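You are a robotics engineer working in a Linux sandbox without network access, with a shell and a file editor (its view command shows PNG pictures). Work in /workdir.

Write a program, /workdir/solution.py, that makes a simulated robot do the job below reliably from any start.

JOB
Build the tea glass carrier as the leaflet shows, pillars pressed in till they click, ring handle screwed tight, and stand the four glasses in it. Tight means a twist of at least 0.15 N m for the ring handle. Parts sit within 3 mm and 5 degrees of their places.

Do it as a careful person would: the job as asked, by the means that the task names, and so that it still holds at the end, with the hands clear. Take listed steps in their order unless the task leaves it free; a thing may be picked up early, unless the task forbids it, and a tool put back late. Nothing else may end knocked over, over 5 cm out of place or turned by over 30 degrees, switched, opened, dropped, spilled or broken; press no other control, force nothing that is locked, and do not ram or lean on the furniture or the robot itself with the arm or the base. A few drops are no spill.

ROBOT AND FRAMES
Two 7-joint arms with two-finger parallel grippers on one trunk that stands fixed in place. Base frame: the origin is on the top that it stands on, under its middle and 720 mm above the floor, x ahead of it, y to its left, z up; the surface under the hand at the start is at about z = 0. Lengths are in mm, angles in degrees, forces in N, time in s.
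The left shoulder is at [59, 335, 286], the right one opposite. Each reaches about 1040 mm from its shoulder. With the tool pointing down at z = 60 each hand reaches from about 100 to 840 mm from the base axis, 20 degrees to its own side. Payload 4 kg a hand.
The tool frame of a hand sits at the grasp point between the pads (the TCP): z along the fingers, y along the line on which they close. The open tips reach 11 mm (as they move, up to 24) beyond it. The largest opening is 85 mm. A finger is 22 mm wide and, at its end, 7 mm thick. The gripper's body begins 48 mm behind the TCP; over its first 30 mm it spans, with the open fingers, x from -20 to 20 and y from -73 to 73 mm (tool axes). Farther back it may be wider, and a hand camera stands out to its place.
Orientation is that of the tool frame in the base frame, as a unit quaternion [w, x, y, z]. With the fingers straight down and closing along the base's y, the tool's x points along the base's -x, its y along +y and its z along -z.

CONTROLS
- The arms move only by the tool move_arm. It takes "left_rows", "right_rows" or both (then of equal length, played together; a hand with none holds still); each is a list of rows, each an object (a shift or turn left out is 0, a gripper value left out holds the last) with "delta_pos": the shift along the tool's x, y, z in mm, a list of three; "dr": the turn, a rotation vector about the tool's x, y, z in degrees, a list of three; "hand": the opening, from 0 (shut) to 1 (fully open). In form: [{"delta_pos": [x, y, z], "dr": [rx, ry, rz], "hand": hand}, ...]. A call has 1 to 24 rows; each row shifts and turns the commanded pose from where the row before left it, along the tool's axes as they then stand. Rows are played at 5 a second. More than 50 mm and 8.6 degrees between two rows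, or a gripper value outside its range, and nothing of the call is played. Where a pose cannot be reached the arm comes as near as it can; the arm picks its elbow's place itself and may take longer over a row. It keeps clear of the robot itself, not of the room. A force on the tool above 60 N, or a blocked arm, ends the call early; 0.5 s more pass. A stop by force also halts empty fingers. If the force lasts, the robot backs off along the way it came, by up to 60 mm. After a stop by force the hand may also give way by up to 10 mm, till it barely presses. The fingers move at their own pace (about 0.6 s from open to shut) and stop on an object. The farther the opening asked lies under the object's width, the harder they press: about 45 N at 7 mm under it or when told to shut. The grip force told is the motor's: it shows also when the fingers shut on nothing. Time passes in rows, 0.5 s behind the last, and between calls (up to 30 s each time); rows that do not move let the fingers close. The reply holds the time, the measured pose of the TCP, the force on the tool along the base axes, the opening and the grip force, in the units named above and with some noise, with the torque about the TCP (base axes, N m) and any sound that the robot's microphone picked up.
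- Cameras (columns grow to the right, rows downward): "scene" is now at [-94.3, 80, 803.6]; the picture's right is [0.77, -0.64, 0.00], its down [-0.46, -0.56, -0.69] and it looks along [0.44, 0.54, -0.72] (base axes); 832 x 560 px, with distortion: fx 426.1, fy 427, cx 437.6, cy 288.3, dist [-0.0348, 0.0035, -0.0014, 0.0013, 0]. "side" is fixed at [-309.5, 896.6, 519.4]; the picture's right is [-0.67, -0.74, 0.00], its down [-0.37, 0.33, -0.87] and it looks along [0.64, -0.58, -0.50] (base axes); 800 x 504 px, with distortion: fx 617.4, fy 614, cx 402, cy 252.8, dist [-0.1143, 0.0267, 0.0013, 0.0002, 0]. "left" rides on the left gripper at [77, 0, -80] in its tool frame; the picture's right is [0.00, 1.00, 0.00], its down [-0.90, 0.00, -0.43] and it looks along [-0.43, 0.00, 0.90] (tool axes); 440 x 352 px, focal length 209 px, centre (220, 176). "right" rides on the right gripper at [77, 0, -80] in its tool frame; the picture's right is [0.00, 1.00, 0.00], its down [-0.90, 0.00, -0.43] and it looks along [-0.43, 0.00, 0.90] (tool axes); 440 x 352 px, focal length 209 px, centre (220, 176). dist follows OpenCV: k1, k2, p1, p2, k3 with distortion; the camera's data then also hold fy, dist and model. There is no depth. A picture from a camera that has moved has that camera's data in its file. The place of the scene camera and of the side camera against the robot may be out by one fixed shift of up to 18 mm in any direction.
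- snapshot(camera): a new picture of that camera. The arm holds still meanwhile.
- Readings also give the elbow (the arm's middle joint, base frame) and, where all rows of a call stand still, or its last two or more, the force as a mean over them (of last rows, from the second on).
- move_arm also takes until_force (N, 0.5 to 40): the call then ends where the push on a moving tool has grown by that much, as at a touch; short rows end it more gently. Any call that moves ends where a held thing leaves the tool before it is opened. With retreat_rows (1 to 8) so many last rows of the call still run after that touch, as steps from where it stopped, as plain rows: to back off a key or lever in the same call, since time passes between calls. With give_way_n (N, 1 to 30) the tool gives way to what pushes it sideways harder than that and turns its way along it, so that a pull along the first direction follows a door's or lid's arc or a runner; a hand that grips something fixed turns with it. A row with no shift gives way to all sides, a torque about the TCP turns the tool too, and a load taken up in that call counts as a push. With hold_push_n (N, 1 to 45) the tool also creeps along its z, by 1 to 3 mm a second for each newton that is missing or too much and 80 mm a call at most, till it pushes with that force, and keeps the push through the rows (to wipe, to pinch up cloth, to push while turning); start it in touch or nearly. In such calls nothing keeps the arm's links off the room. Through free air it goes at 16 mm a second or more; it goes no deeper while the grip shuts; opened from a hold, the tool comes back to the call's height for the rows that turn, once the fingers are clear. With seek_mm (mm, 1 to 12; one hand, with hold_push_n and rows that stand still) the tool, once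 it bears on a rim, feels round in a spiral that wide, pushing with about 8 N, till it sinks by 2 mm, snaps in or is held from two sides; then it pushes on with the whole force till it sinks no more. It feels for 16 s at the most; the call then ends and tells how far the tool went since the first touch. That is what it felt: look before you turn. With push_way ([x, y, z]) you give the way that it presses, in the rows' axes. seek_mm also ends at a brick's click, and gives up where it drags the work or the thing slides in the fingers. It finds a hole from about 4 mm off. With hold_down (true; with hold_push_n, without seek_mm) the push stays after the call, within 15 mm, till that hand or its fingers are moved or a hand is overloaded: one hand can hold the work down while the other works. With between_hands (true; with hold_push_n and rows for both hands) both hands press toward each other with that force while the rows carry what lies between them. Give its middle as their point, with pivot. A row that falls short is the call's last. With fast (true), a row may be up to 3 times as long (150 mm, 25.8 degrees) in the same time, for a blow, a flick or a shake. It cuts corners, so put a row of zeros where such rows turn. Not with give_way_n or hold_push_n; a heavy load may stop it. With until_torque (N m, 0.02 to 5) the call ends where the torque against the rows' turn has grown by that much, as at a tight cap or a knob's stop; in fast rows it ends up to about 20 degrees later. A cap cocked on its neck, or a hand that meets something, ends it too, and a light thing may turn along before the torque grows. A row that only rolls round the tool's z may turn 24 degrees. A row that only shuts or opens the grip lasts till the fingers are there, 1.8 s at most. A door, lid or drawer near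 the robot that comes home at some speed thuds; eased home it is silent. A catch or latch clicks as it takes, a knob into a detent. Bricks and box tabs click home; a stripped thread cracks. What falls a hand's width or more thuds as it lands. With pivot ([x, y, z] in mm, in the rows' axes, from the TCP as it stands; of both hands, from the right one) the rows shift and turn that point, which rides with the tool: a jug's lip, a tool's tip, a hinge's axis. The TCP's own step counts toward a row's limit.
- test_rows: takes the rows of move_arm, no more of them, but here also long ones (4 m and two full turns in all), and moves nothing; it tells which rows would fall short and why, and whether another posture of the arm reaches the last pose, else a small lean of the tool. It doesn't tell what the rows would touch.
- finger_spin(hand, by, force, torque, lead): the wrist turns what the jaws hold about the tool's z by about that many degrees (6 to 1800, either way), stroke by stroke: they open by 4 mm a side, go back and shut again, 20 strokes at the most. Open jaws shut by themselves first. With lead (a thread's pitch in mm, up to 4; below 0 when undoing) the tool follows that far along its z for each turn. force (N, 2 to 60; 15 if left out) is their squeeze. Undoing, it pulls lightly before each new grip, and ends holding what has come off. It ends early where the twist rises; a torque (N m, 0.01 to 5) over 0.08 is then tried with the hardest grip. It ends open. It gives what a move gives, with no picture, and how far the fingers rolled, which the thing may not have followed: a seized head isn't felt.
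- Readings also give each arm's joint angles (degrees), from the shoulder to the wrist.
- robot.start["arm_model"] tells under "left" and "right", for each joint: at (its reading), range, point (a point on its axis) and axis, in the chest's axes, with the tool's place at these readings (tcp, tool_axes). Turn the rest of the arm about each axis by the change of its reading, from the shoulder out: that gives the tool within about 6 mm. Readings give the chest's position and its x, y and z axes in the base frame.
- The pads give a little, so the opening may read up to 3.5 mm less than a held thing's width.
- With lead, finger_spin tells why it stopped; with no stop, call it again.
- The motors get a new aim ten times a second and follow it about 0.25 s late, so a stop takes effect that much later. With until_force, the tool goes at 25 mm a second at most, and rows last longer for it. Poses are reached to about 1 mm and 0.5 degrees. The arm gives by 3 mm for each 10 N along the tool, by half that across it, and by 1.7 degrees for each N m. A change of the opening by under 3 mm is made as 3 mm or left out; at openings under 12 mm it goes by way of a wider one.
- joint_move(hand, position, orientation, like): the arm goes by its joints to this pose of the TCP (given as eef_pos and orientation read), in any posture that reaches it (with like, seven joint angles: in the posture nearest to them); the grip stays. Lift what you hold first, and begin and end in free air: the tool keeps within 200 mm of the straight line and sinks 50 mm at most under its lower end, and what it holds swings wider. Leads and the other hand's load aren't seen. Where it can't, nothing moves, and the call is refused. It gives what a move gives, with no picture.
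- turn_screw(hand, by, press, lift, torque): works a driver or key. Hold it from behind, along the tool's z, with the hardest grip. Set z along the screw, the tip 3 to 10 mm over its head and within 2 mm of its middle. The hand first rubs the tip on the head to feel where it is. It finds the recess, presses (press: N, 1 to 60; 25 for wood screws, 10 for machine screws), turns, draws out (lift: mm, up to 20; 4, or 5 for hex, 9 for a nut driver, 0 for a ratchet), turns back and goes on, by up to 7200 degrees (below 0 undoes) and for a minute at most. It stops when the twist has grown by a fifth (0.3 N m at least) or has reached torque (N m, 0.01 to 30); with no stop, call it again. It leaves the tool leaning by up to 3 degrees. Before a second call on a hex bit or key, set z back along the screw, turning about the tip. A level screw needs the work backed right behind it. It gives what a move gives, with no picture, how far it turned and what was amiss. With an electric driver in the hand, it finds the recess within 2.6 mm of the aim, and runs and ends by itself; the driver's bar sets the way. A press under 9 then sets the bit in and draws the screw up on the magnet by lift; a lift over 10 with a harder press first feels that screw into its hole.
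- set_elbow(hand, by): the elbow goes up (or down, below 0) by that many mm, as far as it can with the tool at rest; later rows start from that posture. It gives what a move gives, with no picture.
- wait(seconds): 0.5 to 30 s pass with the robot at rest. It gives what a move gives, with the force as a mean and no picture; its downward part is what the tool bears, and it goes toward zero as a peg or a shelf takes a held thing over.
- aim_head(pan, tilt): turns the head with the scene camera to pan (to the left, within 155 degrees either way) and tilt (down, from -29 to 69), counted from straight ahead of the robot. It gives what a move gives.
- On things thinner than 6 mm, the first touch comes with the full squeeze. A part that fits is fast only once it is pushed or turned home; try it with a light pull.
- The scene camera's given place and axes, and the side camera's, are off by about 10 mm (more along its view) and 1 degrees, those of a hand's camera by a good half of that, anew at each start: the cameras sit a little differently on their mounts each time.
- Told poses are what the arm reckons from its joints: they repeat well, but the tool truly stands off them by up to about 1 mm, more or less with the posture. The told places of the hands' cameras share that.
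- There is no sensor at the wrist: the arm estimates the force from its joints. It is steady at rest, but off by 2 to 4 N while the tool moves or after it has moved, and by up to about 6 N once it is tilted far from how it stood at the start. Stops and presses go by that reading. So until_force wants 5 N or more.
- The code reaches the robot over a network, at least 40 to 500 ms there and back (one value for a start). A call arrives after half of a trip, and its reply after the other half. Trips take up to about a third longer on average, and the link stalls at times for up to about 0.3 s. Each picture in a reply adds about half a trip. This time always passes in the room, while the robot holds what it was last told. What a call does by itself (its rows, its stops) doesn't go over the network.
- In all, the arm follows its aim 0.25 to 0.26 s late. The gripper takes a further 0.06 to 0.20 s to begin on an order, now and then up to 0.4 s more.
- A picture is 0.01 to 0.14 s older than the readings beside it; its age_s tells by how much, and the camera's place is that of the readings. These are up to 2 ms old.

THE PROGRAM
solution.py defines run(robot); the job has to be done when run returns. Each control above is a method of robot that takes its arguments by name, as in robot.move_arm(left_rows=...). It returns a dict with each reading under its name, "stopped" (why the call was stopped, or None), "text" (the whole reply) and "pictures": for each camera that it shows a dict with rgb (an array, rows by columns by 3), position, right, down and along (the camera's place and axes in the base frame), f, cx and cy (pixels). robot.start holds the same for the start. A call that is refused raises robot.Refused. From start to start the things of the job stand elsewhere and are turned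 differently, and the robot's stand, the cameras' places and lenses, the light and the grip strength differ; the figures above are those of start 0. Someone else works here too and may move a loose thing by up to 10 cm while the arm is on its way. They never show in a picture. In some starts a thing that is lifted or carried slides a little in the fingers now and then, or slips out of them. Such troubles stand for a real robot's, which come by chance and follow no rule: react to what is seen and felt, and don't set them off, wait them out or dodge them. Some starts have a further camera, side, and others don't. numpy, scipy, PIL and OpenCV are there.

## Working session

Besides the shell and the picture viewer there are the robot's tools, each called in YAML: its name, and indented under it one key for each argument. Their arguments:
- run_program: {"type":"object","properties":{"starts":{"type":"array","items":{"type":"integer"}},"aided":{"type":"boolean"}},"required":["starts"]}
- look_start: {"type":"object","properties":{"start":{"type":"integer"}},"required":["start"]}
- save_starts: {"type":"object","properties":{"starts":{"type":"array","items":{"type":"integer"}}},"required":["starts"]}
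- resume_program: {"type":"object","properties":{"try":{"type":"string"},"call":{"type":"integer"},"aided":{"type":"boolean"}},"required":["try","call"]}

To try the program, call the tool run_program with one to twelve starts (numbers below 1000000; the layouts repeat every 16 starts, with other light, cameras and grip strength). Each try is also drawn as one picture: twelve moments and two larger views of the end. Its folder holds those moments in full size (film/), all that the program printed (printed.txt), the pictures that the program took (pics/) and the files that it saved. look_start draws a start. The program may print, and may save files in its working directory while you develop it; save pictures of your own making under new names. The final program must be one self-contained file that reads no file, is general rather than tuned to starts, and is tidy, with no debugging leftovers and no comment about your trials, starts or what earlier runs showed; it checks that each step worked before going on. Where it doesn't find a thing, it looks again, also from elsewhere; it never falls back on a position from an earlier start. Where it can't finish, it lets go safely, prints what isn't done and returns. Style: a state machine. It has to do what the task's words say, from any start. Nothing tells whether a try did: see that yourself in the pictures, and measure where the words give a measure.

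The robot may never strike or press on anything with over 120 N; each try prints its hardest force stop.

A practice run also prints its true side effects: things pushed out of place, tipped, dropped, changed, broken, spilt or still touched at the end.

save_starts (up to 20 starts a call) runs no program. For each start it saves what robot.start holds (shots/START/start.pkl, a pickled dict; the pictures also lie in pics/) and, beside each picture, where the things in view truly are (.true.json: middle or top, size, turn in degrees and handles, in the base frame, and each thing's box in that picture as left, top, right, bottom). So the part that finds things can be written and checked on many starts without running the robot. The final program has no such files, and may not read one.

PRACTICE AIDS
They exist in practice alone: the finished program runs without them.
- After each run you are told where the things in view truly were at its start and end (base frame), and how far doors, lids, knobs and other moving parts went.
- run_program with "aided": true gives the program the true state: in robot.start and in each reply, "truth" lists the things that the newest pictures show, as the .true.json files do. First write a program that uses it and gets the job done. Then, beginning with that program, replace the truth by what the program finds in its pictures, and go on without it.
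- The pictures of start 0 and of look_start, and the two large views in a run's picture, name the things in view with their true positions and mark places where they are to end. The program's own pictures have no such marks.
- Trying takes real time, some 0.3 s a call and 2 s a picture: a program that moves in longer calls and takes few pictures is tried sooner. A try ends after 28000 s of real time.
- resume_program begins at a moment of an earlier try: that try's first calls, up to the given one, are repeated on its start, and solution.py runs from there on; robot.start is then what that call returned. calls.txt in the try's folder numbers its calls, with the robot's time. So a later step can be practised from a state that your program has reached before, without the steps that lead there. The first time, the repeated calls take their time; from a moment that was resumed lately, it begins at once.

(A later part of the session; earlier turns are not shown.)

```bash
cd /workdir && wc -l src/*.py && cat build.py && cat src/60_hand.py
```

```text
  193 src/10_core.py
  195 src/20_arm.py
  141 src/30_camera.py
  285 src/35_shapes.py
   37 src/40_square.py
  266 src/45_search.py
  258 src/50_plan.py
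  234 src/60_hand.py
  320 src/70_job.py
 1929 total
import sys,glob
s=''.join(open(f).read() for f in sorted(glob.glob('src/*.py')))
open('lib.py','w').write(s)
for f in sys.argv[1:]: s+='\n'+open(f).read()
open('solution.py','w').write(s.rstrip('\n')+'\n')
# ---------------------------------------------------------------------------------------------
# Skills of the working hand
# ---------------------------------------------------------------------------------------------

# How far above its seat a part first meets the carrier, and how far above it may rest once it is in.
ENTRY = {PILLAR: (PIN_LENGTH, 4.5), PLATE: (ROD_HEIGHT - PLATE_LEVEL + PLATE_THICKNESS, 2.5),
         SLEEVE: (ROD_HEIGHT - PLATE_LEVEL, 4.0), HANDLE: (ROD_HEIGHT - SLEEVE_LEVEL, 6.8), GLASS: (PLATE_LEVEL, 5.0)}
HOLD_DOWN = 22.0                    # the push, in N, that keeps the carrier from turning with the ring handle
TIGHT = 0.45                        # the twist, in N m, that has to be read; the reading may be 0.3 too high


class Hand:
    SIGHT = unit([-0.33, 0, 1])         # in the tool frame: toward the part of the picture above the fingers

    def __init__(self, arm, camera, scene):
        self.arm, self.camera, self.scene = arm, camera, scene
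        self.held = None                # a thing with its pose in the tool frame
        self.grasp = None
        self.firm_hold = None           # that pose, as it was when the thing last moved in the fingers
        self.down_at_pick = None        # the way it hung then, in the tool frame
        self.variety = 0.0

    def space(self):
        return Space(self.arm, self.scene, self.variety)

    def holds(self):
        return bool(self.held) and self.arm.read("grip_force") > 8 and self.arm.opening > self.grasp.width - 8

    def travel(self, goal, opening=None):
        """Goes up, over and down to the goal, as low as the things on the way allow."""
        arm, space = self.arm, self.space()
        if arm.flipped:
            arm.unwind(self.scene.board([20, 0, 400]))
        here, width = arm.aim, max(opening or 0, arm.opening)
        lowest = max(here.p[2], goal.p[2])
        for height in np.arange(lowest, max(lowest + 1, 340), 15):
            way = [here.at_height(height), goal.at_height(height)]
            over = [p for p in arm.path(way, 25, 12) if p.p[2] > height - 0.1]
            if max(map(arm.strain, over)) > 1.2 > arm.strain(upright := Pose(
                    over[len(over) // 2].p, tool_orientation(tool_angles(over[len(over) // 2].R)[2]))):
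                way.insert(1, upright)
                over = [p for p in arm.path(way, 25, 12) if p.p[2] > height - 0.1]
            if all(space.room(p, width, self.held) > 18 for p in over):
                break
        if height > here.p[2] + 1:
            arm.move(way[0], step=30)
        arm.move(*way[1:], goal, step=30 if self.held else 45, opening=opening)
        arm.raise_elbow()

    def look(self):
        """A picture in which what the hand holds counts as hiding the scene."""
        view = self.camera.look()
        return view, view.past([view.tool(self.held.points)] if self.held else [])

    def look_at(self, target, distance, count, taken=()):
        """Takes so many pictures of the target, each from a side that the others do not show."""
        views, space = [], self.space()
        for _ in range(count):
            options = []
            for yaw, side, lean in itertools.product(range(0, 360, 30), (-20, 0, 20), (-30, -15, 0, 15, 30, 45)):
                R = tool_orientation(yaw) @ rotation([side, lean, 0])
                sight = R @ self.SIGHT
                tool = Pose(target - distance * sight - R @ CAMERA_PLACE, R)
                novelty = min([angle_between(sight, target - v.pose.p) for v in [*taken, *views]] + [40])
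                least = (40 - novelty) / 15 + max(0.0, angle_between(sight, -UP) - 22) / 10 + space.effort(tool)
                options.append((least, partial(space.cost, tool, MAX_OPENING), tool))
            for _ in range(4):
                _, tool = cheapest(options)
                if tool and self.arm.can_reach(tool):
                    with suppress(OutOfReach):
                        self.travel(tool, MAX_OPENING)
                    views.append(self.camera.look())
                    break
                options = [option for option in options if option[2] is not tool]
        return views

    def refit(self, thing, views):
        """Measures a loose thing again in these pictures; the newest of them has to show it."""
        shape = thing.shape
        if not views:
            raise Setback(f"the {shape.name} cannot be looked at")
        guesses = [thing.pose] + [thing.pose * Pose(R=FINGERS_DOWN)] * (shape is PILLAR and not thing.upright)
        sighting = max((fit_pose(views, shape, guess, LEVEL if guess.tilt < 1 else LOOSE, (7, 4, 3, 2, 2))
                        for guess in guesses), key=lambda s: s.support)
        score = agreement_at(views[-1:], shape, sighting.pose)
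        print('refit', thing.shape.name, sighting.pose.p, 'd', sighting.pose.p - thing.pose.p, 'tilt %.1f sup %.2f n %d score %.2f' % (sighting.pose.tilt, sighting.support, sighting.seen, score))  # DEV
        if score < 0.7 * shape.least_score:
            raise Setback(f"the {shape.name} is not where it was")
        points = sighting.pose(shape.skin)
        thing.pose = sighting.pose.raised(max(0.0, self.scene.floor(points).min() - points[:, 2].min()))

    def pick(self, thing, grasp, views):
        """Comes down on the thing, keeping it in sight, grips it and lifts it."""
        arm, self.grasp = self.arm, grasp

        def hover(height):
            return grasp.tool(thing, self.scene).at_height(thing.points[:, 2].max() + height)

        self.travel(hover(70), MAX_OPENING)
        views = views + [self.camera.look()]
        self.refit(thing, views)
        arm.move(hover(45), hover(27), opening=grasp.opening, step=15)
        self.refit(thing, views + [self.camera.look()])
        arm.settle(hover(27))
        tool = grasp.tool(thing, self.scene)
        if arm.move(tool, step=5, until_force=9):
            raise Setback(f"the fingers met something on their way to the {thing.shape.name}")
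        arm.settle(tool)
        width = arm.grip(grasp.width - (8 if thing.shape is GLASS else 12))
        print('gripped', width, arm.read('grip_force'), arm.read('wrist_force'), arm.pose.p - tool.p)  # DEV
        if not -4.5 < width - grasp.width < 3 or arm.read("grip_force") < 10:
            raise Setback(f"the fingers did not close on the {thing.shape.name}")
        self.scene.loose.remove(thing)
        hold = arm.pose.inverse() * thing.pose
        if thing.shape is not PLATE and abs(hold.axis[1]) < 0.7:
            hold = hold.nudged(np.r_[0, 0, 0, swing(hold.axis, hold.axis * [1, 0, 1])])
        self.held = Thing(thing.shape, hold.shifted([0, -hold(grasp.station)[1], 0]))
        self.firm_hold, self.down_at_pick = self.held.pose, -UP @ tool.R
        arm.move(tool.raised(14), step=5)

    def refit_held(self, view):
        """Measures how the held thing sits in the fingers, and returns how far that is from what was thought.

        One picture tells little about depth, so the simplest account that fits is taken: the thing has
        not moved, or it has slid straight down or up, or it has moved in any way.
        """
        held, before = self.held, self.held.points

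        def fit(spread, reaches, down=0 * UP, start=0.0):
            def hold(x):
                return self.firm_hold.nudged(x[:6]).shifted((start + x[6]) * down)

            x, support, _ = fit_outlines([view], held.shape, lambda x, view: view.tool * hold(x), (*spread, 2), reaches)
            print('held', held.shape.name, held.pose.p, start, x, '%.2f' % support, self.arm.opening)  # DEV
            return support, hold(x)

        support, held.pose = fit((0.3, 0.2, 0.2, 0.2, 0.3, 0.2), (3, 2, 2))
        if support < 0.7:
            downs = (self.down_at_pick, -UP @ view.tool.R)
            slid = [fit((0.3, 0.2, 0.3, 0.2, 1, 0.2), (3, 2, 2), down, start)
                    for down in downs[:1 + (angle_between(*downs) > 15)] for start in (-8, -4, 4, 8, 12, 16)]
            moved = fit((3, 0.3, 4, 0.3, 4, 0.3), (12, 8, 5, 3, 2, 2))
            best = max([(share - 0.25, pose) for share, pose in slid] + [(moved[0] - 0.35, moved[1])], key=lambda fit: fit[0])
            if best[0] > support:
                held.pose = self.firm_hold = best[1]
        return np.linalg.norm(held.points - before, axis=1).max()

    def let_go(self, opening=None):
        self.arm.release(opening or self.grasp.release)
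        self.held = None

    def withdraw(self):
        """Lifts the open hand straight out from among the things."""
        self.arm.rise(self.arm.aim.p[2] + 20, step=10)
        self.arm.rise(self.arm.aim.p[2] + 55, step=20)

    def lower(self, tool, force=7):
        """Goes down to this pose or to the first touch, and returns how far short of it the hand is."""
        self.arm.move(tool.raised(-2.5), step=4, until_force=force)
        print('lower', self.arm.pose.p - tool.p, self.arm.read('wrist_force'), self.arm.reply['stopped'], self.arm.reply['text'].split('heard')[1:])  # DEV
        return self.arm.pose.p[2] - tool.p[2]

    def ease_in(self, tool, slack):
        """Lowers to this pose, with a light push wherever the part catches; returns whether it got there."""
        arm, clicks = self.arm, self.arm.clicks
        while (short := self.lower(tool)) > slack and arm.clicks == clicks:
            arm.push(11, [{}] * 4)
            print('eased', arm.pose.p - tool.p, arm.clicks - clicks)  # DEV
            before, short = short, arm.pose.p[2] - tool.p[2]
            if short < slack or short > before - 2:
                break
        return short < slack or arm.clicks > clicks

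    def set_down(self, pose):
        """Puts the held thing down at this pose."""
        shape = self.held.shape
        self.travel(tool_for(pose, self.held.pose).raised(22))
        for _ in range(3):
            moved = self.refit_held(self.camera.look())
            self.arm.move(tool_for(pose, self.held.pose).raised(16))
            if moved < 2:
                break
        if self.lower(tool_for(pose, self.held.pose).raised(-3)) > 12:
            raise Setback(f"the {shape.name} met something on its way down")
        self.let_go()
        self.withdraw()

    def insert(self, seat):
        """Lines the held part up over its seat, by sight, and lowers it in."""
        shape, arm, scene = self.held.shape, self.arm, self.scene
        entry, slack = ENTRY[shape]

        def tool(height):
            return tool_for(scene.base * seat, self.held.pose).raised(height)

        self.travel(tool(entry + (20 if shape is GLASS else 45)))
        views = []
        while len(views) < 2 or (moved > 1.2 and len(views) < 5):
            view, beyond = self.look()
            views.append(beyond)
            moved = self.refit_held(view)
            if not scene.refit_base(views):
                raise Setback("the carrier is not where it was")
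            if self.space().room(tool(0), self.grasp.release) < 1:
                raise Setback(f"the {shape.name} has slid too far in the fingers")
            arm.move(tool(entry + 8), step=12)
        for aside in np.outer((0, 2.5, -2.5), unit(tool(0).R[:, 0] * [1, 1, 0])):
            arm.settle(tool(entry + 4).shifted(aside), 0.3)
            if self.ease_in(tool(0).shifted(aside), slack):
                return
            arm.move(arm.aim.at_height(max(arm.aim.p[2], tool(entry + 4).p[2]) + 6), step=6)
        raise Setback(f"the {shape.name} does not go in")

    def press(self, depths, since):
        """Pushes down in stages until there has been a click since the given count; returns whether so."""
        arm = self.arm
        for depth in depths:
            if arm.clicks == since:
                arm.move(arm.aim.raised(-depth), step=1.5, until_force=32)
                print('press', arm.pose.p, arm.read('wrist_force'), arm.reply['stopped'], arm.reply['text'].split('heard')[1:])  # DEV
        return arm.clicks > since

    def twist(self, angle, push):
        """Turns what the fingers hold to the right while pushing down; returns whether it has come tight."""
        arm, count = self.arm, int(np.ceil(angle / 10))
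        reply = arm.push(push, [{}] * 3 + [{"dr": [0, 0, angle / count]}] * count, until_torque=TIGHT)
        print('twist', arm.pose.p, arm.read('wrist_force'), arm.read('moment'), arm.opening, round(arm.roll(arm.pose)), (reply['stopped'] or '')[:50])  # DEV
        if not reply["stopped"] and arm.read("moment")[2] < 0.7 * TIGHT:
            return False
        arm.push(push, [{}, {}, {"dr": [0, 0, 7]}, {}, {}])
        print('proof', arm.pose.p, arm.read('wrist_force'), arm.read('moment'), arm.opening, round(arm.roll(arm.pose)))  # DEV
        return arm.read("moment")[2] > TIGHT
```

```bash
cd /workdir && cat src/70_job.py
```

```text
# ---------------------------------------------------------------------------------------------
# The job, as a state machine: each state is a method that returns the next one
# ---------------------------------------------------------------------------------------------

LOOKOUTS = [(420, 290, 400), (420, 140, 400), (380, 450, 400), (330, 250, 440)]
SURVEY = [(110, -130), (-90, -130), (-150, 150), (-20, 150), (130, 150)]        # in the board's frame
WIDER_SURVEY = [(150, 0), (20, -190), (-200, -100), (-220, 60), (-220, 220), (-60, 240), (120, 230), (0, 0)]
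SETBACKS_PER_STEP, SETBACKS_IN_ALL = 9, 30


class Job:
    def __init__(self, robot):
        self.robot = robot
        self.arm = Arm(robot, "left")
        self.camera = Camera(self.arm)
        self.scene = self.hand = None
        self.views = []                 # pictures that still show the scene as it is
        self.target = None              # the thing being worked on
        self.kind = None
        self.setbacks = self.all_setbacks = self.strokes = 0

    def run(self, state=None):
        state = state or self.make_room
        while state:
            print('==', state.__name__, self.arm.reply['t'])  # DEV
            try:
                state = state()
            except (Setback, self.robot.Refused) as trouble:
                print(f"Setback: {trouble}.")
                self.setbacks += 1
                self.all_setbacks += 1
                spent = self.setbacks > SETBACKS_PER_STEP or self.all_setbacks > SETBACKS_IN_ALL
                state = None if state == self.finish else self.finish if spent else self.recover
        self.report()

    def steps_left(self):
        left = list(STEPS)
        for thing in self.scene.mounted if self.scene else ():
            left.remove(thing.shape)
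        return left

    def report(self):
        left = [shape.name for shape in self.steps_left()]
        if left:
            print("Not done: " + ", ".join(f"{left.count(name)} x {name}" for name in dict.fromkeys(left)) + ".")
        else:
            print("The carrier is built and the four glasses stand in it.")

    # ----- finding things

    def make_room(self):
        other = Arm(self.robot, "right")
        other.rise(330)
        other.move(Pose([330, -330, 360], tool_orientation(-60)))
        return self.find_board

    def overview(self):
        arm = self.arm
        place = self.scene.board([80, 30, 390]) if self.scene else np.array(LOOKOUTS[self.setbacks % len(LOOKOUTS)])
        if arm.flipped:
            arm.unwind(place)
        arm.rise(300, step=40)
        arm.move(Pose(place, tool_orientation(180)), opening=MAX_OPENING)
        arm.raise_elbow()
        return self.camera.look()

    def find_board(self):
        """Finds the base, sets the camera up on it, and then finds the board and the leaflet."""
        arm, camera = self.arm, Camera(self.arm)
        self.camera = camera
        view = self.overview()
        score, base = spot(view, BASE, BOARD_HEIGHT + BASE_HEIGHT)
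        if score < 0.4:
            raise Setback("the base is not in sight")
        self.views = [view]
        bearing = heading(base.p - arm.shoulder)
        for roll, lean in ((-120, 0), (-40, 0), (0, 20), (0, -20), (40, 0), (120, 0)):
            R = tool_orientation(bearing - 180 - roll, spin(bearing)[:2, :2] @ [0, -lean])
            arm.move(Pose(base.p - 175 * R[:, 2], R))
            self.views.append(camera.look())
        base = calibrate(camera, self.views, base)
        print('calibrated', score, base.pose.p, base.support, camera.correction.p)  # DEV
        if base.support < 0.5:
            raise Setback("the pictures of the base do not agree")
        camera.slack = 3
        camera.balance(self.views, base.pose)
        board = fit_pose([view], BOARD, spot(view, BOARD, BOARD_HEIGHT)[1], LEVEL, (8, 5, 3, 2))
        print('board', board.pose.p, board.pose.yaw, board.support, leaflet_foot(view, board.pose))  # DEV
        if board.support < 0.3 or not within(board.pose.inverse()(base.pose.p), BOARD_HALF):
            raise Setback("the board is not in sight")
        self.scene = Scene(board.pose, leaflet_foot(view, board.pose), base.pose)
        self.hand = Hand(arm, camera, self.scene)
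        return self.survey

    def look_at_carrier(self):
        """Finds the carrier again, looks at it from all round, and strikes off what is not in it."""
        scene = self.scene
        self.views = [self.overview()]
        board = fit_pose(self.views, BOARD, spot(self.views[0], BOARD, BOARD_HEIGHT)[1], LEVEL, (8, 5, 3, 2))
        print('board', board.pose.p, board.pose.yaw, board.support)  # DEV
        if board.support > 0.4:
            scene.board = board.pose
        scene.locate_base(self.views[0])
        close = self.hand.look_at(scene.base.p + 50 * UP, 260, 4)
        if not scene.refit_base(close) and not any(scene.locate_base(view) for view in close):
            raise Setback("the carrier is not in sight")
        self.views += close
        scene.review(close)

    def survey(self):
        """Looks over the whole board and finds all the loose parts anew."""
        scene, hand = self.scene, self.hand
        if not self.views:
            self.look_at_carrier()
        if self.steps_left() and (part := self.part_in_seat()):
            self.target = part
            return {PILLAR: self.press, HANDLE: self.tighten}.get(part.shape, self.check)
        for corner in SURVEY:
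            self.views += hand.look_at(scene.board([*corner, 25]), 310, 2)
        scene.loose = []
        scene.search(self.views)
        if any(scene.missing(shape) for shape in STEPS):
            for corner in WIDER_SURVEY:
                self.views += hand.look_at(scene.board([*corner, 25]), 240 + 10 * self.setbacks, 2, self.views)
            scene.search(self.views)
        if doubtful := [t for t in scene.loose if t.shape in self.steps_left()[:1] and t.score < SURE_SCORE + 0.07]:
            for thing in doubtful:
                self.views += hand.look_at(thing.pose.p, 200, 3)
            scene.loose = [t for t in scene.loose if t not in doubtful]
            scene.search(self.views)
        for t in scene.loose: print('  ', t.shape.name, t.pose.p, round(t.pose.tilt), round(t.score, 2))  # DEV
        return self.choose

    def part_in_seat(self):
        """The part that is next, if it already sits in one of its seats."""
        shape = self.steps_left()[0]
        seats = self.scene.seats(shape, 15 if shape is HANDLE else 360)
        for group in [seats] if shape is HANDLE else ([seat] for seat in seats):
            if part := self.scene.seated(self.views, shape, group, 7.0 if shape is HANDLE else 3.0):
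                return part
        return None

    # ----- moving parts

    def choose(self):
        self.views = []
        if not self.steps_left():
            return self.inspect
        shape = self.steps_left()[0]
        things = [t for t in self.scene.loose if t.shape is shape]
        if not things:
            raise Setback(f"no {shape.name} is in sight")
        things.sort(key=lambda t: (t.score < SURE_SCORE, not t.upright, -t.score))
        first = self.setbacks // 2 % len(things)
        self.target = next((t for t in things[first:-1] if plan(self.hand.space(), t)), things[-1])
        return self.fetch

    def fetch(self):
        hand, thing = self.hand, self.target
        views = hand.look_at(thing.pose.p, 200, 1 if thing.pose.tilt < 1 else 3)
        hand.refit(thing, views)
        due = thing.shape is self.steps_left()[0]
        if not (found := plan(hand.space(), thing, due)):
            if due and (other := self.scene.neighbour(thing)):
                self.target = other
                return self.fetch
            raise Setback(f"the hand finds no way to the {thing.shape.name}")
        grasp, self.kind = found
        print('plan', self.kind.name, grasp)  # DEV
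        hand.pick(thing, grasp, views)
        return self.mount if self.kind is Kind.MOUNT else self.put_down

    def goal(self):
        hand = self.hand
        goal = Errand(hand.space(), hand.held.shape, self.kind).reachable_goal(hand.held.pose, hand.grasp.opening)
        print('goal', goal and (goal.p, round(goal.yaw)))  # DEV
        return goal

    def put_down(self):
        """Puts the held part down on a free spot, or else back where it was."""
        thing = self.target
        pose = self.goal() or thing.pose
        self.hand.set_down(pose)
        thing.pose, thing.moves = pose, thing.moves + 1
        self.scene.loose.append(thing)
        return self.fetch if thing.shape is self.steps_left()[0] else self.choose

    def mount(self):
        hand, shape, clicks = self.hand, self.hand.held.shape, self.arm.clicks
        if not (goal := self.goal()):
            raise Setback(f"the hand finds no way to put the {shape.name} in")
        seat = self.scene.base.inverse() * goal
        hand.insert(seat)
        self.target = Thing(shape, seat)
        if shape is HANDLE:
            return self.start_thread
        clicked = shape is not PILLAR or hand.press((8, 6), clicks)
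        hand.let_go()
        hand.withdraw()
        return self.check if clicked else self.press

    def press(self):
        """Presses a pillar home by its shoulder, with the fingers shut round its upper pin."""
        hand, arm, scene = self.hand, self.arm, self.scene
        space = hand.space()
        tools = [Pose(scene.base(self.target.pose([0, 0, 22 + fingertip(6)])), tool_orientation(yaw))
                 for yaw in range(0, 360, 15)]
        tool = min(tools, key=lambda tool: space.cost(tool, 20) + space.effort(tool))
        hand.travel(tool.raised(50), 20)
        arm.move(tool.raised(12))
        arm.settle(tool.raised(12))
        arm.move(tool.raised(3), step=3, until_force=7)
        width = arm.grip(5)
        hand.press((10, 6, 4), arm.clicks)
        high = arm.pose.p[2] - tool.p[2]
        print('pressed', width, high)  # DEV
        arm.release(24)
        hand.withdraw()
        if high > 1.5:
            raise Setback("the pillar does not go home")
        return self.check

    def start_thread(self):
        """Gives the ring handle, still held by its hub, its first turn on the rod."""
        hand, arm = self.hand, self.arm
        hand.twist(np.clip(90 - arm.roll(arm.pose), 90, 210), 6)
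        self.target.pose.R = spin((arm.pose * hand.held.pose).yaw - self.scene.base.yaw)
        self.strokes = 0
        hand.let_go(64)
        return self.tighten

    def tighten(self):
        """Gives the ring handle up to half a turn, holding the ring by its flat sides."""
        hand, arm, scene, ring = self.hand, self.arm, self.scene, self.target

        def tool():
            middle = scene.base * ring.pose.raised(max(0.0, 4 - 0.6 * self.strokes))
            poses = [Pose(middle([0, 0, 13]), tool_orientation(middle.yaw + turn)) for turn in (90, 270)]
            return min(poses, key=lambda pose: abs(arm.roll(pose) + 45))

        if norm((arm.aim.p - tool().p)[:2]) > 6 or arm.flipped:
            hand.travel(tool().raised(60), 64)
        else:
            arm.move(arm.aim.at_height(tool().p[2]), step=10)
        arm.move(tool(), step=12, turn=22, opening=64)
        arm.raise_elbow()
        if not scene.refit_base([self.camera.look().past([scene.base(ring.points)])]):
            raise Setback("the carrier is not where it was")
        arm.settle(tool())
        if not 3 < arm.grip(0) < 11 or self.strokes > 20:
            arm.release(64)
            raise Setback("the ring handle does not sit on its thread")
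        before = arm.pose
        tight = hand.twist(90 - arm.roll(before), HOLD_DOWN)
        ring.pose.R = spin(ring.pose.yaw + arm.pose.yaw - before.yaw)
        self.strokes += 1
        arm.release(64)
        if not tight:
            return self.tighten
        hand.withdraw()
        return self.check

    # ----- checking

    def check(self):
        """Makes sure by sight that the part just put in sits in its place."""
        scene, part = self.scene, self.target
        middle = scene.base(part.pose.p)
        scene.mounted.append(part)
        views = self.hand.look_at(middle + 10 * UP, 200, 1 + min(self.setbacks, 2))
        if not scene.refit_base(views) or not scene.seated(views, part.shape, [part.pose]):
            scene.mounted.remove(part)
            raise Setback(f"the {part.shape.name} does not show in its place")
        self.setbacks = self.hand.variety = 0
        return self.survey if self.views else self.choose

    def inspect(self):
        self.look_at_carrier()
        if self.steps_left():
            raise Setback(f"the {self.steps_left()[0].name} is not in its place")
        return self.finish

    def recover(self):
        """Tries again with what the hand still holds; else frees the hand and looks at everything anew."""
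        hand, arm = self.hand, self.arm
        self.views = []
        arm.play([{}] * 4)
        arm.aim = arm.pose
        if not hand:
            return self.find_board
        hand.variety = min(4.0, 0.8 * (self.setbacks - 1))
        if not hand.holds():
            hand.let_go(max(arm.opening, hand.grasp.opening if hand.grasp else 0))
            hand.withdraw()
            return self.survey
        arm.rise(min(arm.aim.p[2] + 40, 280), step=10)
        view, beyond = hand.look()
        hand.refit_held(view)
        if self.kind is Kind.MOUNT and self.scene.locate_base(beyond) and self.setbacks % 3 and self.goal():
            return self.mount
        self.kind = Kind.LAY if hand.held.shape is PILLAR or self.kind is Kind.LAY else Kind.STAND
        return self.put_down

    def finish(self):
        """Sets down what the hand may still hold, and takes the hand clear."""
        hand, arm = self.hand, self.arm
        arm.aim = arm.pose
        if hand and hand.holds():
            self.kind = Kind.LAY if hand.held.shape is PILLAR else Kind.STAND
            try:
                self.put_down()
            except (Setback, self.robot.Refused):
                arm.move(arm.aim.at_height(0), step=5, until_force=7)
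        arm.release(max(arm.opening, hand.grasp.opening if hand and hand.grasp else 0))
        arm.rise(320)
        return None


def run(robot):
    Job(robot).run()
```

```bash
cd /workdir && cat src/10_core.py src/20_arm.py src/30_camera.py
```

```text
"""Builds the tea glass carrier and stands the four glasses in it.

The left arm does the work with its hand camera; the right arm keeps out of the way.
Lengths are in mm and angles in degrees, in the robot's base frame unless said otherwise.
"""
import copy
import itertools
from collections import namedtuple
from contextlib import suppress
from enum import Enum
from functools import cache, cached_property, lru_cache, partial, wraps

import cv2
import numpy as np
from scipy.spatial.distance import cdist
from scipy.spatial.transform import Rotation

# ---------------------------------------------------------------------------------------------
# The kit
# ---------------------------------------------------------------------------------------------

BOARD_HALF, BOARD_HEIGHT = (170.0, 215.0), 9.0
RACK = ((-97.5, -145.5), (50.0, 50.0), 12.0)        # what is fixed on the board: middle, half size, height
RACK_HOLE_OFFSET = 27.5
RAILS = [((-93.0, y), (65.0, 16.0), 10.0) for y in (-64.0, 64.0)]
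TEA_THINGS = [((110.0, 355.0), (252.0, 80.0), 122.0), ((138.0, 385.0), (224.0, 80.0), 168.0),       # beside the board
              ((100.0, -325.0), (240.0, 70.0), 14.0), ((260.0, -320.0), (105.0, 70.0), 98.0),
              ((220.0, -430.0), (145.0, 70.0), 130.0)]
LEAFLET_HALF_WIDTH, LEAFLET_LENGTH, LEAFLET_LEAN = 215.0, 326.0, 35.0
SQUARE = 75.0                       # half the side of the base and of the plate
BASE_HEIGHT = 20.0
SEAT_OFFSET, CORK_RADIUS = 40.0, 22.1
CORK_COLOUR = np.array([170.0, 134.0, 87.0])
SOCKET_OFFSET, SOCKET_RADIUS = 64.0, 4.0
PIN_LENGTH, PLATE_LEVEL, SLEEVE_LEVEL = 9.0, 48.0, 98.0     # levels of their tops over the base
ROD_RADIUS, ROD_HEIGHT = 4.0, 107.0
PLATE_THICKNESS, BIG_HOLE_RADIUS = 6.0, 25.6
CORNERS = np.array([[1, 1, 0], [-1, 1, 0], [-1, -1, 0], [1, -1, 0]], float)
SIDES = np.array([[1, 0, 0], [0, 1, 0], [-1, 0, 0], [0, -1, 0]], float)

UP = np.array([0.0, 0.0, 1.0])
FINGERS_DOWN = np.diag([-1.0, 1.0, -1.0])
MAX_OPENING = 85.0
CAMERA_PLACE = np.array([77.0, 0.0, -80.0])


class Setback(Exception):
    """A step did not work; the state machine looks at the scene again and retries."""


class OutOfReach(Setback):
    """The arm came only part of the way."""


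# ---------------------------------------------------------------------------------------------
# Geometry
# ---------------------------------------------------------------------------------------------

def norm(v):
    return float(np.linalg.norm(v))


def unit(v):
    v = np.asarray(v, float)
    return v / np.maximum(np.linalg.norm(v, axis=-1, keepdims=True), 1e-9)


def rotation(vector):
    """The matrix of a rotation vector."""
    return cv2.Rodrigues(np.radians(np.asarray(vector, float)))[0]


def rotation_vector(matrix):
    return Rotation.from_matrix(matrix).as_rotvec(degrees=True)


def spin(yaw):
    return rotation([0, 0, yaw])


def heading(v):
    return float(np.degrees(np.arctan2(v[1], v[0])))


def wrapped(angle):
    return (angle + 180) % 360 - 180


def angle_between(a, b):
    return float(np.degrees(np.arccos(np.clip(unit(a) @ unit(b), -1, 1))))


def swing(a, b):
    """The rotation vector of the shortest turn that takes direction a to direction b."""
    return unit(np.cross(a, b)) * angle_between(a, b)


def circle(count):
    t = np.linspace(0, 2 * np.pi, count, endpoint=False)
    return np.c_[np.cos(t), np.sin(t), np.zeros(count)]


class Pose:
    """A place and an orientation; pose * other chains them, pose(points) maps points."""

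    def __init__(self, p=(0, 0, 0), R=np.eye(3)):
        self.p, self.R = np.array(p, float), np.array(R, float)

    def __mul__(self, other):
        return Pose(self(other.p), self.R @ other.R)

    def __call__(self, points):
        return np.asarray(points, float) @ self.R.T + self.p

    def inverse(self):
        return Pose(-self.R.T @ self.p, self.R.T)

    def shifted(self, offset):
        return Pose(self.p + offset, self.R)

    def raised(self, height):
        return self.shifted(height * UP)

    def at_height(self, z):
        return self.raised(z - self.p[2])

    def nudged(self, change):
        """Shifted by change[:3] and turned about its own origin by change[3:]."""
        return Pose(self.p + change[:3], rotation(change[3:6]) @ self.R)

    @property
    def axis(self):
        return self.R[:, 2]

    @property
    def yaw(self):
        return heading(self.R[:, 0])

    @property
    def tilt(self):
        return angle_between(self.axis, UP)


def tool_orientation(yaw, lean=(0, 0)):
    """Fingers down, turned by yaw about the vertical, then leant by a level rotation vector."""
    return rotation([lean[0], lean[1], 0]) @ spin(yaw) @ FINGERS_DOWN


def tool_angles(R):
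    """The lean (two numbers) and the yaw of a tool orientation."""
    lean = swing(-UP, R[:, 2])
    return np.array([lean[0], lean[1], heading((rotation(lean).T @ R @ FINGERS_DOWN)[:, 0])])


def fingertip(opening):
    """How far the fingertips reach beyond the TCP at this opening."""
    return min(24.5, np.sqrt(57.15 ** 2 - (opening / 2 - 4.9) ** 2) - 32.0)


@lru_cache(maxsize=64)
def hand_boxes(opening):
    """The hand as boxes (low corner, high corner) in the tool frame, those of the fingertips first."""
    tip, half = fingertip(opening), opening / 2

    def span(z):
        return np.interp(z, (-85, tip - 46), (max(68, half + 31), half + 31))

    finger = [((-11, half, tip - 8), (11, half + 8, tip)),
              ((-11, half, tip - 38), (11, half + 14, tip - 8)),
              ((-15, half, tip - 52), (15, span(tip - 52), tip - 38)),
              ((-17, half, -48), (17, span(-48), tip - 52))]
    fingers = [box for a, b in finger for box in ((a, b), ((a[0], -b[1], a[2]), (b[0], -a[1], b[2])))]
    body = [((-20, -span(low), low), (20, span(low), high)) for low, high in ((-62, -48), (-100, -62))]
    body += [((-38, -38, -190), (38, 38, -85)),
             ((-62, -62, -380), (62, 62, -190)),
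             ((-54, -19, -122), (-30, 19, -78)),
             ((30, -14, -120), (96, 14, -76)),
             ((30, -48, -168), (74, 48, -128))]
    return np.array(fingers + body, float)


@cache
def swept_tips(width, opening):
    """Points that the fingertips pass, in the tool frame, as they shut from this opening to this width."""
    return np.array([(x, side * (w / 2 + y), fingertip(w) - z) for w in np.linspace(width, opening, 3)
                     for x in (-11, -4, 4, 11) for y in (0, 8) for z in (0, 8) for side in (-1, 1)])


def box_corners(boxes):
    pick = np.array(list(itertools.product((0, 1), repeat=3)))
    return boxes[:, pick, np.arange(3)]


# ---------------------------------------------------------------------------------------------
# Motion
# ---------------------------------------------------------------------------------------------

class Arm:
    """Moves one arm through poses in the base frame and keeps its newest readings."""

    UPPER_ARM, FOREARM, HAND = 420.8, 314.3, 309.6
    EASY_POSTURE = [0, 10, 0, 90, 0, 80, 0]
    ROWS_PER_CALL = 24

    def __init__(self, robot, side):
        self.robot, self.side = robot, side
        model = robot.start["arm_model"][side]
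        self.shoulder = np.add(model["point"][1], robot.start["chest position"])
        self.roll_sign = np.sign(np.dot(model["axis"][6], np.array(model["tool_axes"])[2]))
        self.reply = robot.start
        self.aim = self.pose
        self.clicks = 0

    def read(self, name):
        return np.array(self.reply[f"{self.side}_{name}"], float)

    @property
    def pose(self):
        w, x, y, z = self.read("orientation")
        return Pose(self.read("eef_pos"), Rotation.from_quat([x, y, z, w]).as_matrix())

    @property
    def opening(self):
        return float(self.read("gripper_width"))

    @cached_property
    def column(self):
        """Points of the arm's own foot and shoulder."""
        return np.vstack([(46 if drop > 60 else 54) * circle(20) + self.shoulder - drop * UP for drop in range(-45, 286, 15)])

    def wrist(self, pose):
        return pose.p - self.HAND * pose.axis - self.shoulder

    def roll(self, pose, near=0.0):
        """The last joint's angle at this pose with the elbow up, within half a turn of near."""
        return wrapped(heading(self.wrist(pose)) - 180 - tool_angles(pose.R)[2] - near) + near

    def elbow(self, pose):
        """The elbow's highest place, from the shoulder, for this pose."""
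        wrist = self.wrist(pose)
        distance, level = norm(wrist), norm(wrist[:2])
        rise = np.arctan2(wrist[2], level) + np.arccos(np.clip(
            (self.UPPER_ARM ** 2 + distance ** 2 - self.FOREARM ** 2) / (2 * self.UPPER_ARM * distance), -1, 1))
        return self.UPPER_ARM * np.r_[np.cos(rise) * wrist[:2] / level, np.sin(rise)]

    def strain(self, pose):
        """Near 0 for a pose in easy reach, 1 or more for one at a joint's limit or where the wrist may flip."""
        wrist = self.wrist(pose)
        distance = norm(wrist)
        if not 245 < distance < 725 or norm(wrist[:2]) < 120:
            return 9.0
        forearm, across = unit(wrist - self.elbow(pose)), unit(np.cross(UP, wrist))
        bend = angle_between(forearm, pose.axis)
        twist = abs(heading([np.cross(across, forearm) @ pose.axis, across @ pose.axis]))
        return max(0.0, (290 - distance) / 38, (distance - 670) / 50, (bend - 95) / 18, (30 - bend) / 15,
                   (twist - 55) / 35, (abs(self.roll(pose)) + twist / 3 - 135) / 35)

    @property
    def flipped(self):
        """Whether the wrist or the shoulder has gone over into a posture with little room to turn."""
        joints = self.read("joint angles")
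        return joints[5] < 0 or abs(joints[[0, 2, 4]]).max() > 125

    def path(self, poses, step, turn):
        """Poses on the way from the present aim through these, at most step and turn apart.

        Place, lean and yaw change evenly, and the yaw goes the way round that the wrist allows.
        """
        here = np.r_[self.aim.p, tool_angles(self.aim.R)]
        roll = self.roll(self.aim, self.roll_sign * self.read("joint angles")[6])
        here[5] = heading(self.wrist(self.aim)) - 180 - roll
        way = []
        for pose in poses:
            change = np.r_[pose.p, tool_angles(pose.R)] - here
            change[5] = wrapped(change[5])
            if abs(change[5]) > 15:
                change[5] = heading(self.wrist(pose)) - 180 - self.roll(pose) - here[5]
            count = int(np.ceil(max(norm(change[:3]) / step, norm(change[3:]) / turn, 1e-6)))
            for c in np.linspace(here, here + change, count + 1)[1:]:
                way.append(Pose(c[:3], tool_orientation(c[5], c[3:5])))
            here = here + change
        return way

    @staticmethod
    def _rows(start, way):
        steps = [a.inverse() * b for a, b in zip([start] + way, way)]
        return [{"delta_pos": s.p.tolist(), "dr": rotation_vector(s.R).tolist()} for s in steps]

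    def play(self, rows, **options):
        self.reply = self.robot.move_arm(**{f"{self.side}_rows": rows}, **options)
        self.clicks += "snap" in self.reply["text"]
        return self.reply

    def can_reach(self, *poses):
        """Whether the arm can go through these poses from where it is."""
        step, turn = 120.0, 40.0
        while len(way := self.path(poses, step, turn)) > self.ROWS_PER_CALL:
            step, turn = 1.3 * step, 1.3 * turn
        try:
            reply = self.robot.test_rows(**{f"{self.side}_rows": self._rows(self.aim, way)})
        except self.robot.Refused:
            return False
        return "fall short" not in reply["text"]

    def move(self, *poses, step=40.0, turn=7.0, opening=None, **options):
        """Goes through the poses. Returns whether a touch that was asked for ended the move."""
        way = self.path(poses, step, turn)
        way += way[-1:] * (not options)
        calls = int(np.ceil(len(way) / (self.ROWS_PER_CALL if options else 14)))
        for call, indices in enumerate(np.array_split(np.arange(len(way)), calls)):
            if call and not options:
                self.raise_elbow()
            part = [way[k] for k in indices]
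            rows = self._rows(self.aim, part)
            if opening is not None:
                rows[0]["hand"] = opening / MAX_OPENING
            reply = self.play(rows, **options)
            error = part[-1].inverse() * self.pose
            on_course = norm(error.p) < 1.3 and norm(rotation_vector(error.R)) < 0.5
            self.aim = part[-1] if on_course and not reply["stopped"] else self.pose
            if reply["stopped"] and "as was asked" in reply["stopped"]:
                return True
            if reply["stopped"]:
                raise Setback(f"the move was stopped ({reply['stopped']})")
            if "out of reach" in reply["text"]:
                self.aim = self.pose
                if norm(error.p) > 8 or norm(rotation_vector(error.R)) > 3:
                    raise OutOfReach("a pose is out of reach")
        return False

    def push(self, force, rows, **options):
        """Plays the rows while pushing straight down with this force."""
        reply = self.play(rows, hold_push_n=force, push_way=(-UP @ self.pose.R).tolist(), **options)
        self.aim = self.pose
        return reply

    def settle(self, pose, within=0.45):
        """Trims away what is left between the measured pose and this one."""
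        for _ in range(3):
            error = self.pose.inverse() * pose
            if norm(error.p) < within and norm(rotation_vector(error.R)) < 0.3:
                break
            self.aim = self.pose
            self.move(pose)
        self.aim = pose

    def grip(self, opening):
        """Drives the fingers toward this opening and returns the one that they reach."""
        self.play([{"hand": float(np.clip(opening / MAX_OPENING, 0, 1))}])
        return self.opening

    def raise_elbow(self):
        """Takes the elbow back up if it has sunk toward the things on the table."""
        sunk = (self.shoulder + self.elbow(self.aim))[2] - self.read("elbow")[2]
        if sunk > 70:
            with suppress(self.robot.Refused):
                self.reply = self.robot.set_elbow(hand=self.side, by=sunk - 10)
            print('elbow', round(sunk), self.read('elbow')[2], self.pose.p - self.aim.p, self.read('joint angles'))  # DEV
            self.aim = self.pose

    def rise(self, height, step=30.0):
        """Goes straight up to this height, or as far as the arm can."""
        with suppress(OutOfReach):
            if height > self.aim.p[2] + 1:
                self.move(self.aim.at_height(height), step=step)

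    def unwind(self, place):
        """Goes by the joints toward an easy posture, with the fingers down at this place high above the things."""
        print('UNWIND', self.read('joint angles'))  # DEV
        self.rise(330)
        if self.aim.p[2] < 280:
            self.move(Pose(self.aim.p + 60 * UP, tool_orientation(tool_angles(self.aim.R)[2])))
            self.rise(330)
        x, y, z, w = Rotation.from_matrix(tool_orientation(heading(place - self.shoulder) - 180)).as_quat()
        for posture in ({"like": self.EASY_POSTURE}, {}, {"like": self.EASY_POSTURE}):
            with suppress(self.robot.Refused):
                self.reply = self.robot.joint_move(hand=self.side, position=list(place), orientation=[w, x, y, z], **posture)
                if posture:
                    break
        print('UNWOUND', self.read('joint angles'), self.pose.p)  # DEV
        self.aim = self.pose

    def release(self, opening):
        """Opens the fingers; the arm then relaxes, and goes on from where that leaves it."""
        self.grip(opening)
        self.aim = self.pose


# ---------------------------------------------------------------------------------------------
# Pictures
# ---------------------------------------------------------------------------------------------

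class Camera:
    """The hand camera, with its corrections for colour and for how it sits on its mount."""

    def __init__(self, arm):
        self.arm = arm
        self.correction = Pose()
        self.gain = np.ones(3, np.float32)
        self.slack = 16             # pixels by which the fingers may be off their computed outline

    def look(self):
        picture = self.arm.robot.snapshot(camera=self.arm.side)["pictures"][self.arm.side]
        return View(self, picture, self.arm.pose, self.arm.opening)

    def balance(self, views, base):
        """Sets the gain so that the cork discs of the base show in their known colour."""
        cork = base(np.vstack([SEAT_OFFSET * c + 8 * circle(8) for c in CORNERS]))
        seen = np.vstack([v.sample(v.rgb, cork)[v.sees(cork)] for v in views])
        self.gain = (CORK_COLOUR / np.median(seen, axis=0)).astype(np.float32)


def kept(method):
    """Keeps what a method of a view returns, for as long as the camera's settings stay."""
    @wraps(method)
    def keeping(view, *args):
        key = (method.__name__, args, view.camera.slack, tuple(view.camera.gain))
        if key not in view.store:
            view.store[key] = method(view, *args)
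        return view.store[key]
    return keeping


class View:
    """One picture, with its projection and the colour measures that tell the parts apart."""

    MIXES = {"light": (0, 1, 0), "teal": (-1, 0, 1), "brass": (0, 0.66, -1), "red": (1, -2, 1)}

    def __init__(self, camera, picture, tool, opening):
        self.camera, self.tool, self.opening = camera, tool, opening
        axes = Rotation.from_matrix(np.c_[picture["right"], picture["down"], picture["along"]]).as_matrix()
        self.told = Pose(picture["position"], axes)
        self.focal = float(picture["f"])
        self.centre = np.array([picture["cx"], picture["cy"]]) - 0.5
        self.rgb = cv2.GaussianBlur(np.asarray(picture["rgb"], np.float32), (0, 0), 0.6)
        self.hiders = list(tool(hand_outline(opening)))
        self.store = {}

    def past(self, bodies):
        """The same view, in which these bodies (each a set of points) hide what lies behind them."""
        view = copy.copy(self)
        view.hiders, view.store = self.hiders + bodies, {}
        return view

    @property
    def pose(self):
        return self.told * self.camera.correction

    def project(self, points):
        pose = self.pose
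        local = (points - pose.p) @ pose.R
        return local[..., :2] / np.maximum(local[..., 2:], 1.0) * self.focal + self.centre

    def on_level(self, pixel, z):
        """Where the ray through a pixel meets the level z."""
        ray = self.pose.R @ np.r_[(np.asarray(pixel) - self.centre) / self.focal, 1]
        return self.pose.p + ray * (z - self.pose.p[2]) / ray[2]

    def sample(self, image, points):
        return sample(image, self.project(points))

    def sees(self, points):
        return self.sample(self.free(), points) > 0.99

    @kept
    def free(self):
        """1 where the hand does not hide the scene."""
        mask = np.zeros(self.rgb.shape[:2], np.uint8)
        for piece in self.hiders:
            pixels = np.clip(self.project(piece), -4000, 4000).round().astype(np.int32)
            cv2.fillConvexPoly(mask, cv2.convexHull(pixels), 1)
        mask = cv2.dilate(mask, cv2.getStructuringElement(cv2.MORPH_ELLIPSE, (2 * self.camera.slack + 1,) * 2))
        return np.pad(1.0 - mask[2:-2, 2:-2], 2).astype(np.float32)

    @kept
    def measure(self, name):
        """A picture in which the material of this name stands out."""
        rgb = self.rgb * self.camera.gain
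        if name == "clear":
            return 70 * np.log(rgb.mean(2) + 20)
        return rgb @ np.array(self.MIXES[name], np.float32)

    @kept
    def mask(self, name):
        """From 0 to 1: how surely each pixel shows the teal plate, brass or the red sleeve."""
        red, green, blue = np.moveaxis(self.rgb * self.camera.gain, 2, 0)
        if name == "teal":
            return np.clip(((green + blue) / 2 - red) / (green + 12) / 0.2 - 0.8, 0, 1)
        if name == "brass":
            return np.clip((self.measure(name) - 0.04 * green - 4) / 10, 0, 1) * (red > green)
        return np.clip((self.measure(name) - 0.2 * red - 10) / 14, 0, 1) * (red > blue)

    @kept
    def grain(self, name, blur):
        """The direction of the edges (as a doubled angle, fading where they are weak), and free()."""
        image = self.measure(name) if name == "clear" else 40 * self.mask(name)
        gx, gy = (cv2.Sobel(image, cv2.CV_32F, *order, scale=1 / 8) for order in ((1, 0), (0, 1)))
        xx, yy, xy = (cv2.GaussianBlur(p, (0, 0), blur) for p in (gx * gx, gy * gy, gx * gy))
        weight = self.free() / (xx + yy + 3)
        return np.dstack([(xx - yy) * weight, 2 * xy * weight, self.free()])


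def hand_outline(opening):
    """Convex pieces that cover what the hand camera sees of the hand."""
    tip, half = fingertip(opening), opening / 2
    finger = [[(x, y, z) for x in (-11, 11) for y, z in
               ((half, tip), (half + 7, tip), (half + 14, tip - 9), (half + 14, tip - 38), (half, tip - 38))],
              [(x, y, z) for x in (-17, 17) for y, z in
               ((half + 1, tip - 38), (half + 31, tip - 46), (72, -85), (10, -85), (min(half + 1, 12), -66))]]
    palm = [(x, y, z) for x in (-20, 20) for y, z in ((-26, -47), (26, -47), (40, -85), (0, -85), (-40, -85))]
    return np.array(finger + (np.array(finger) * [1, -1, 1]).tolist() + [palm], float)


def sample(image, pixels):
    """The image's values at these (column, row) places; 0 outside the picture."""
    flat = np.asarray(pixels, np.float32).reshape(-1, 2)
    padded = np.zeros((-len(flat) % 1024 + len(flat) or 1024, 2), np.float32)
    padded[:len(flat)] = flat
    values = cv2.remap(image, padded.reshape(-1, 1024, 2), None, cv2.INTER_LINEAR)
    return values.reshape((-1,) + image.shape[2:])[:len(flat)].reshape(pixels.shape[:-1] + image.shape[2:])


def level_grid(centre, half, cell, z):
    """A square of points on the level z; rows run along x and columns along y."""
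    steps = np.arange(-half, half + cell / 2, cell)
    x, y = np.meshgrid(centre[0] + steps, centre[1] + steps, indexing="ij")
    return np.dstack([x, y, np.full_like(x, z)])
```

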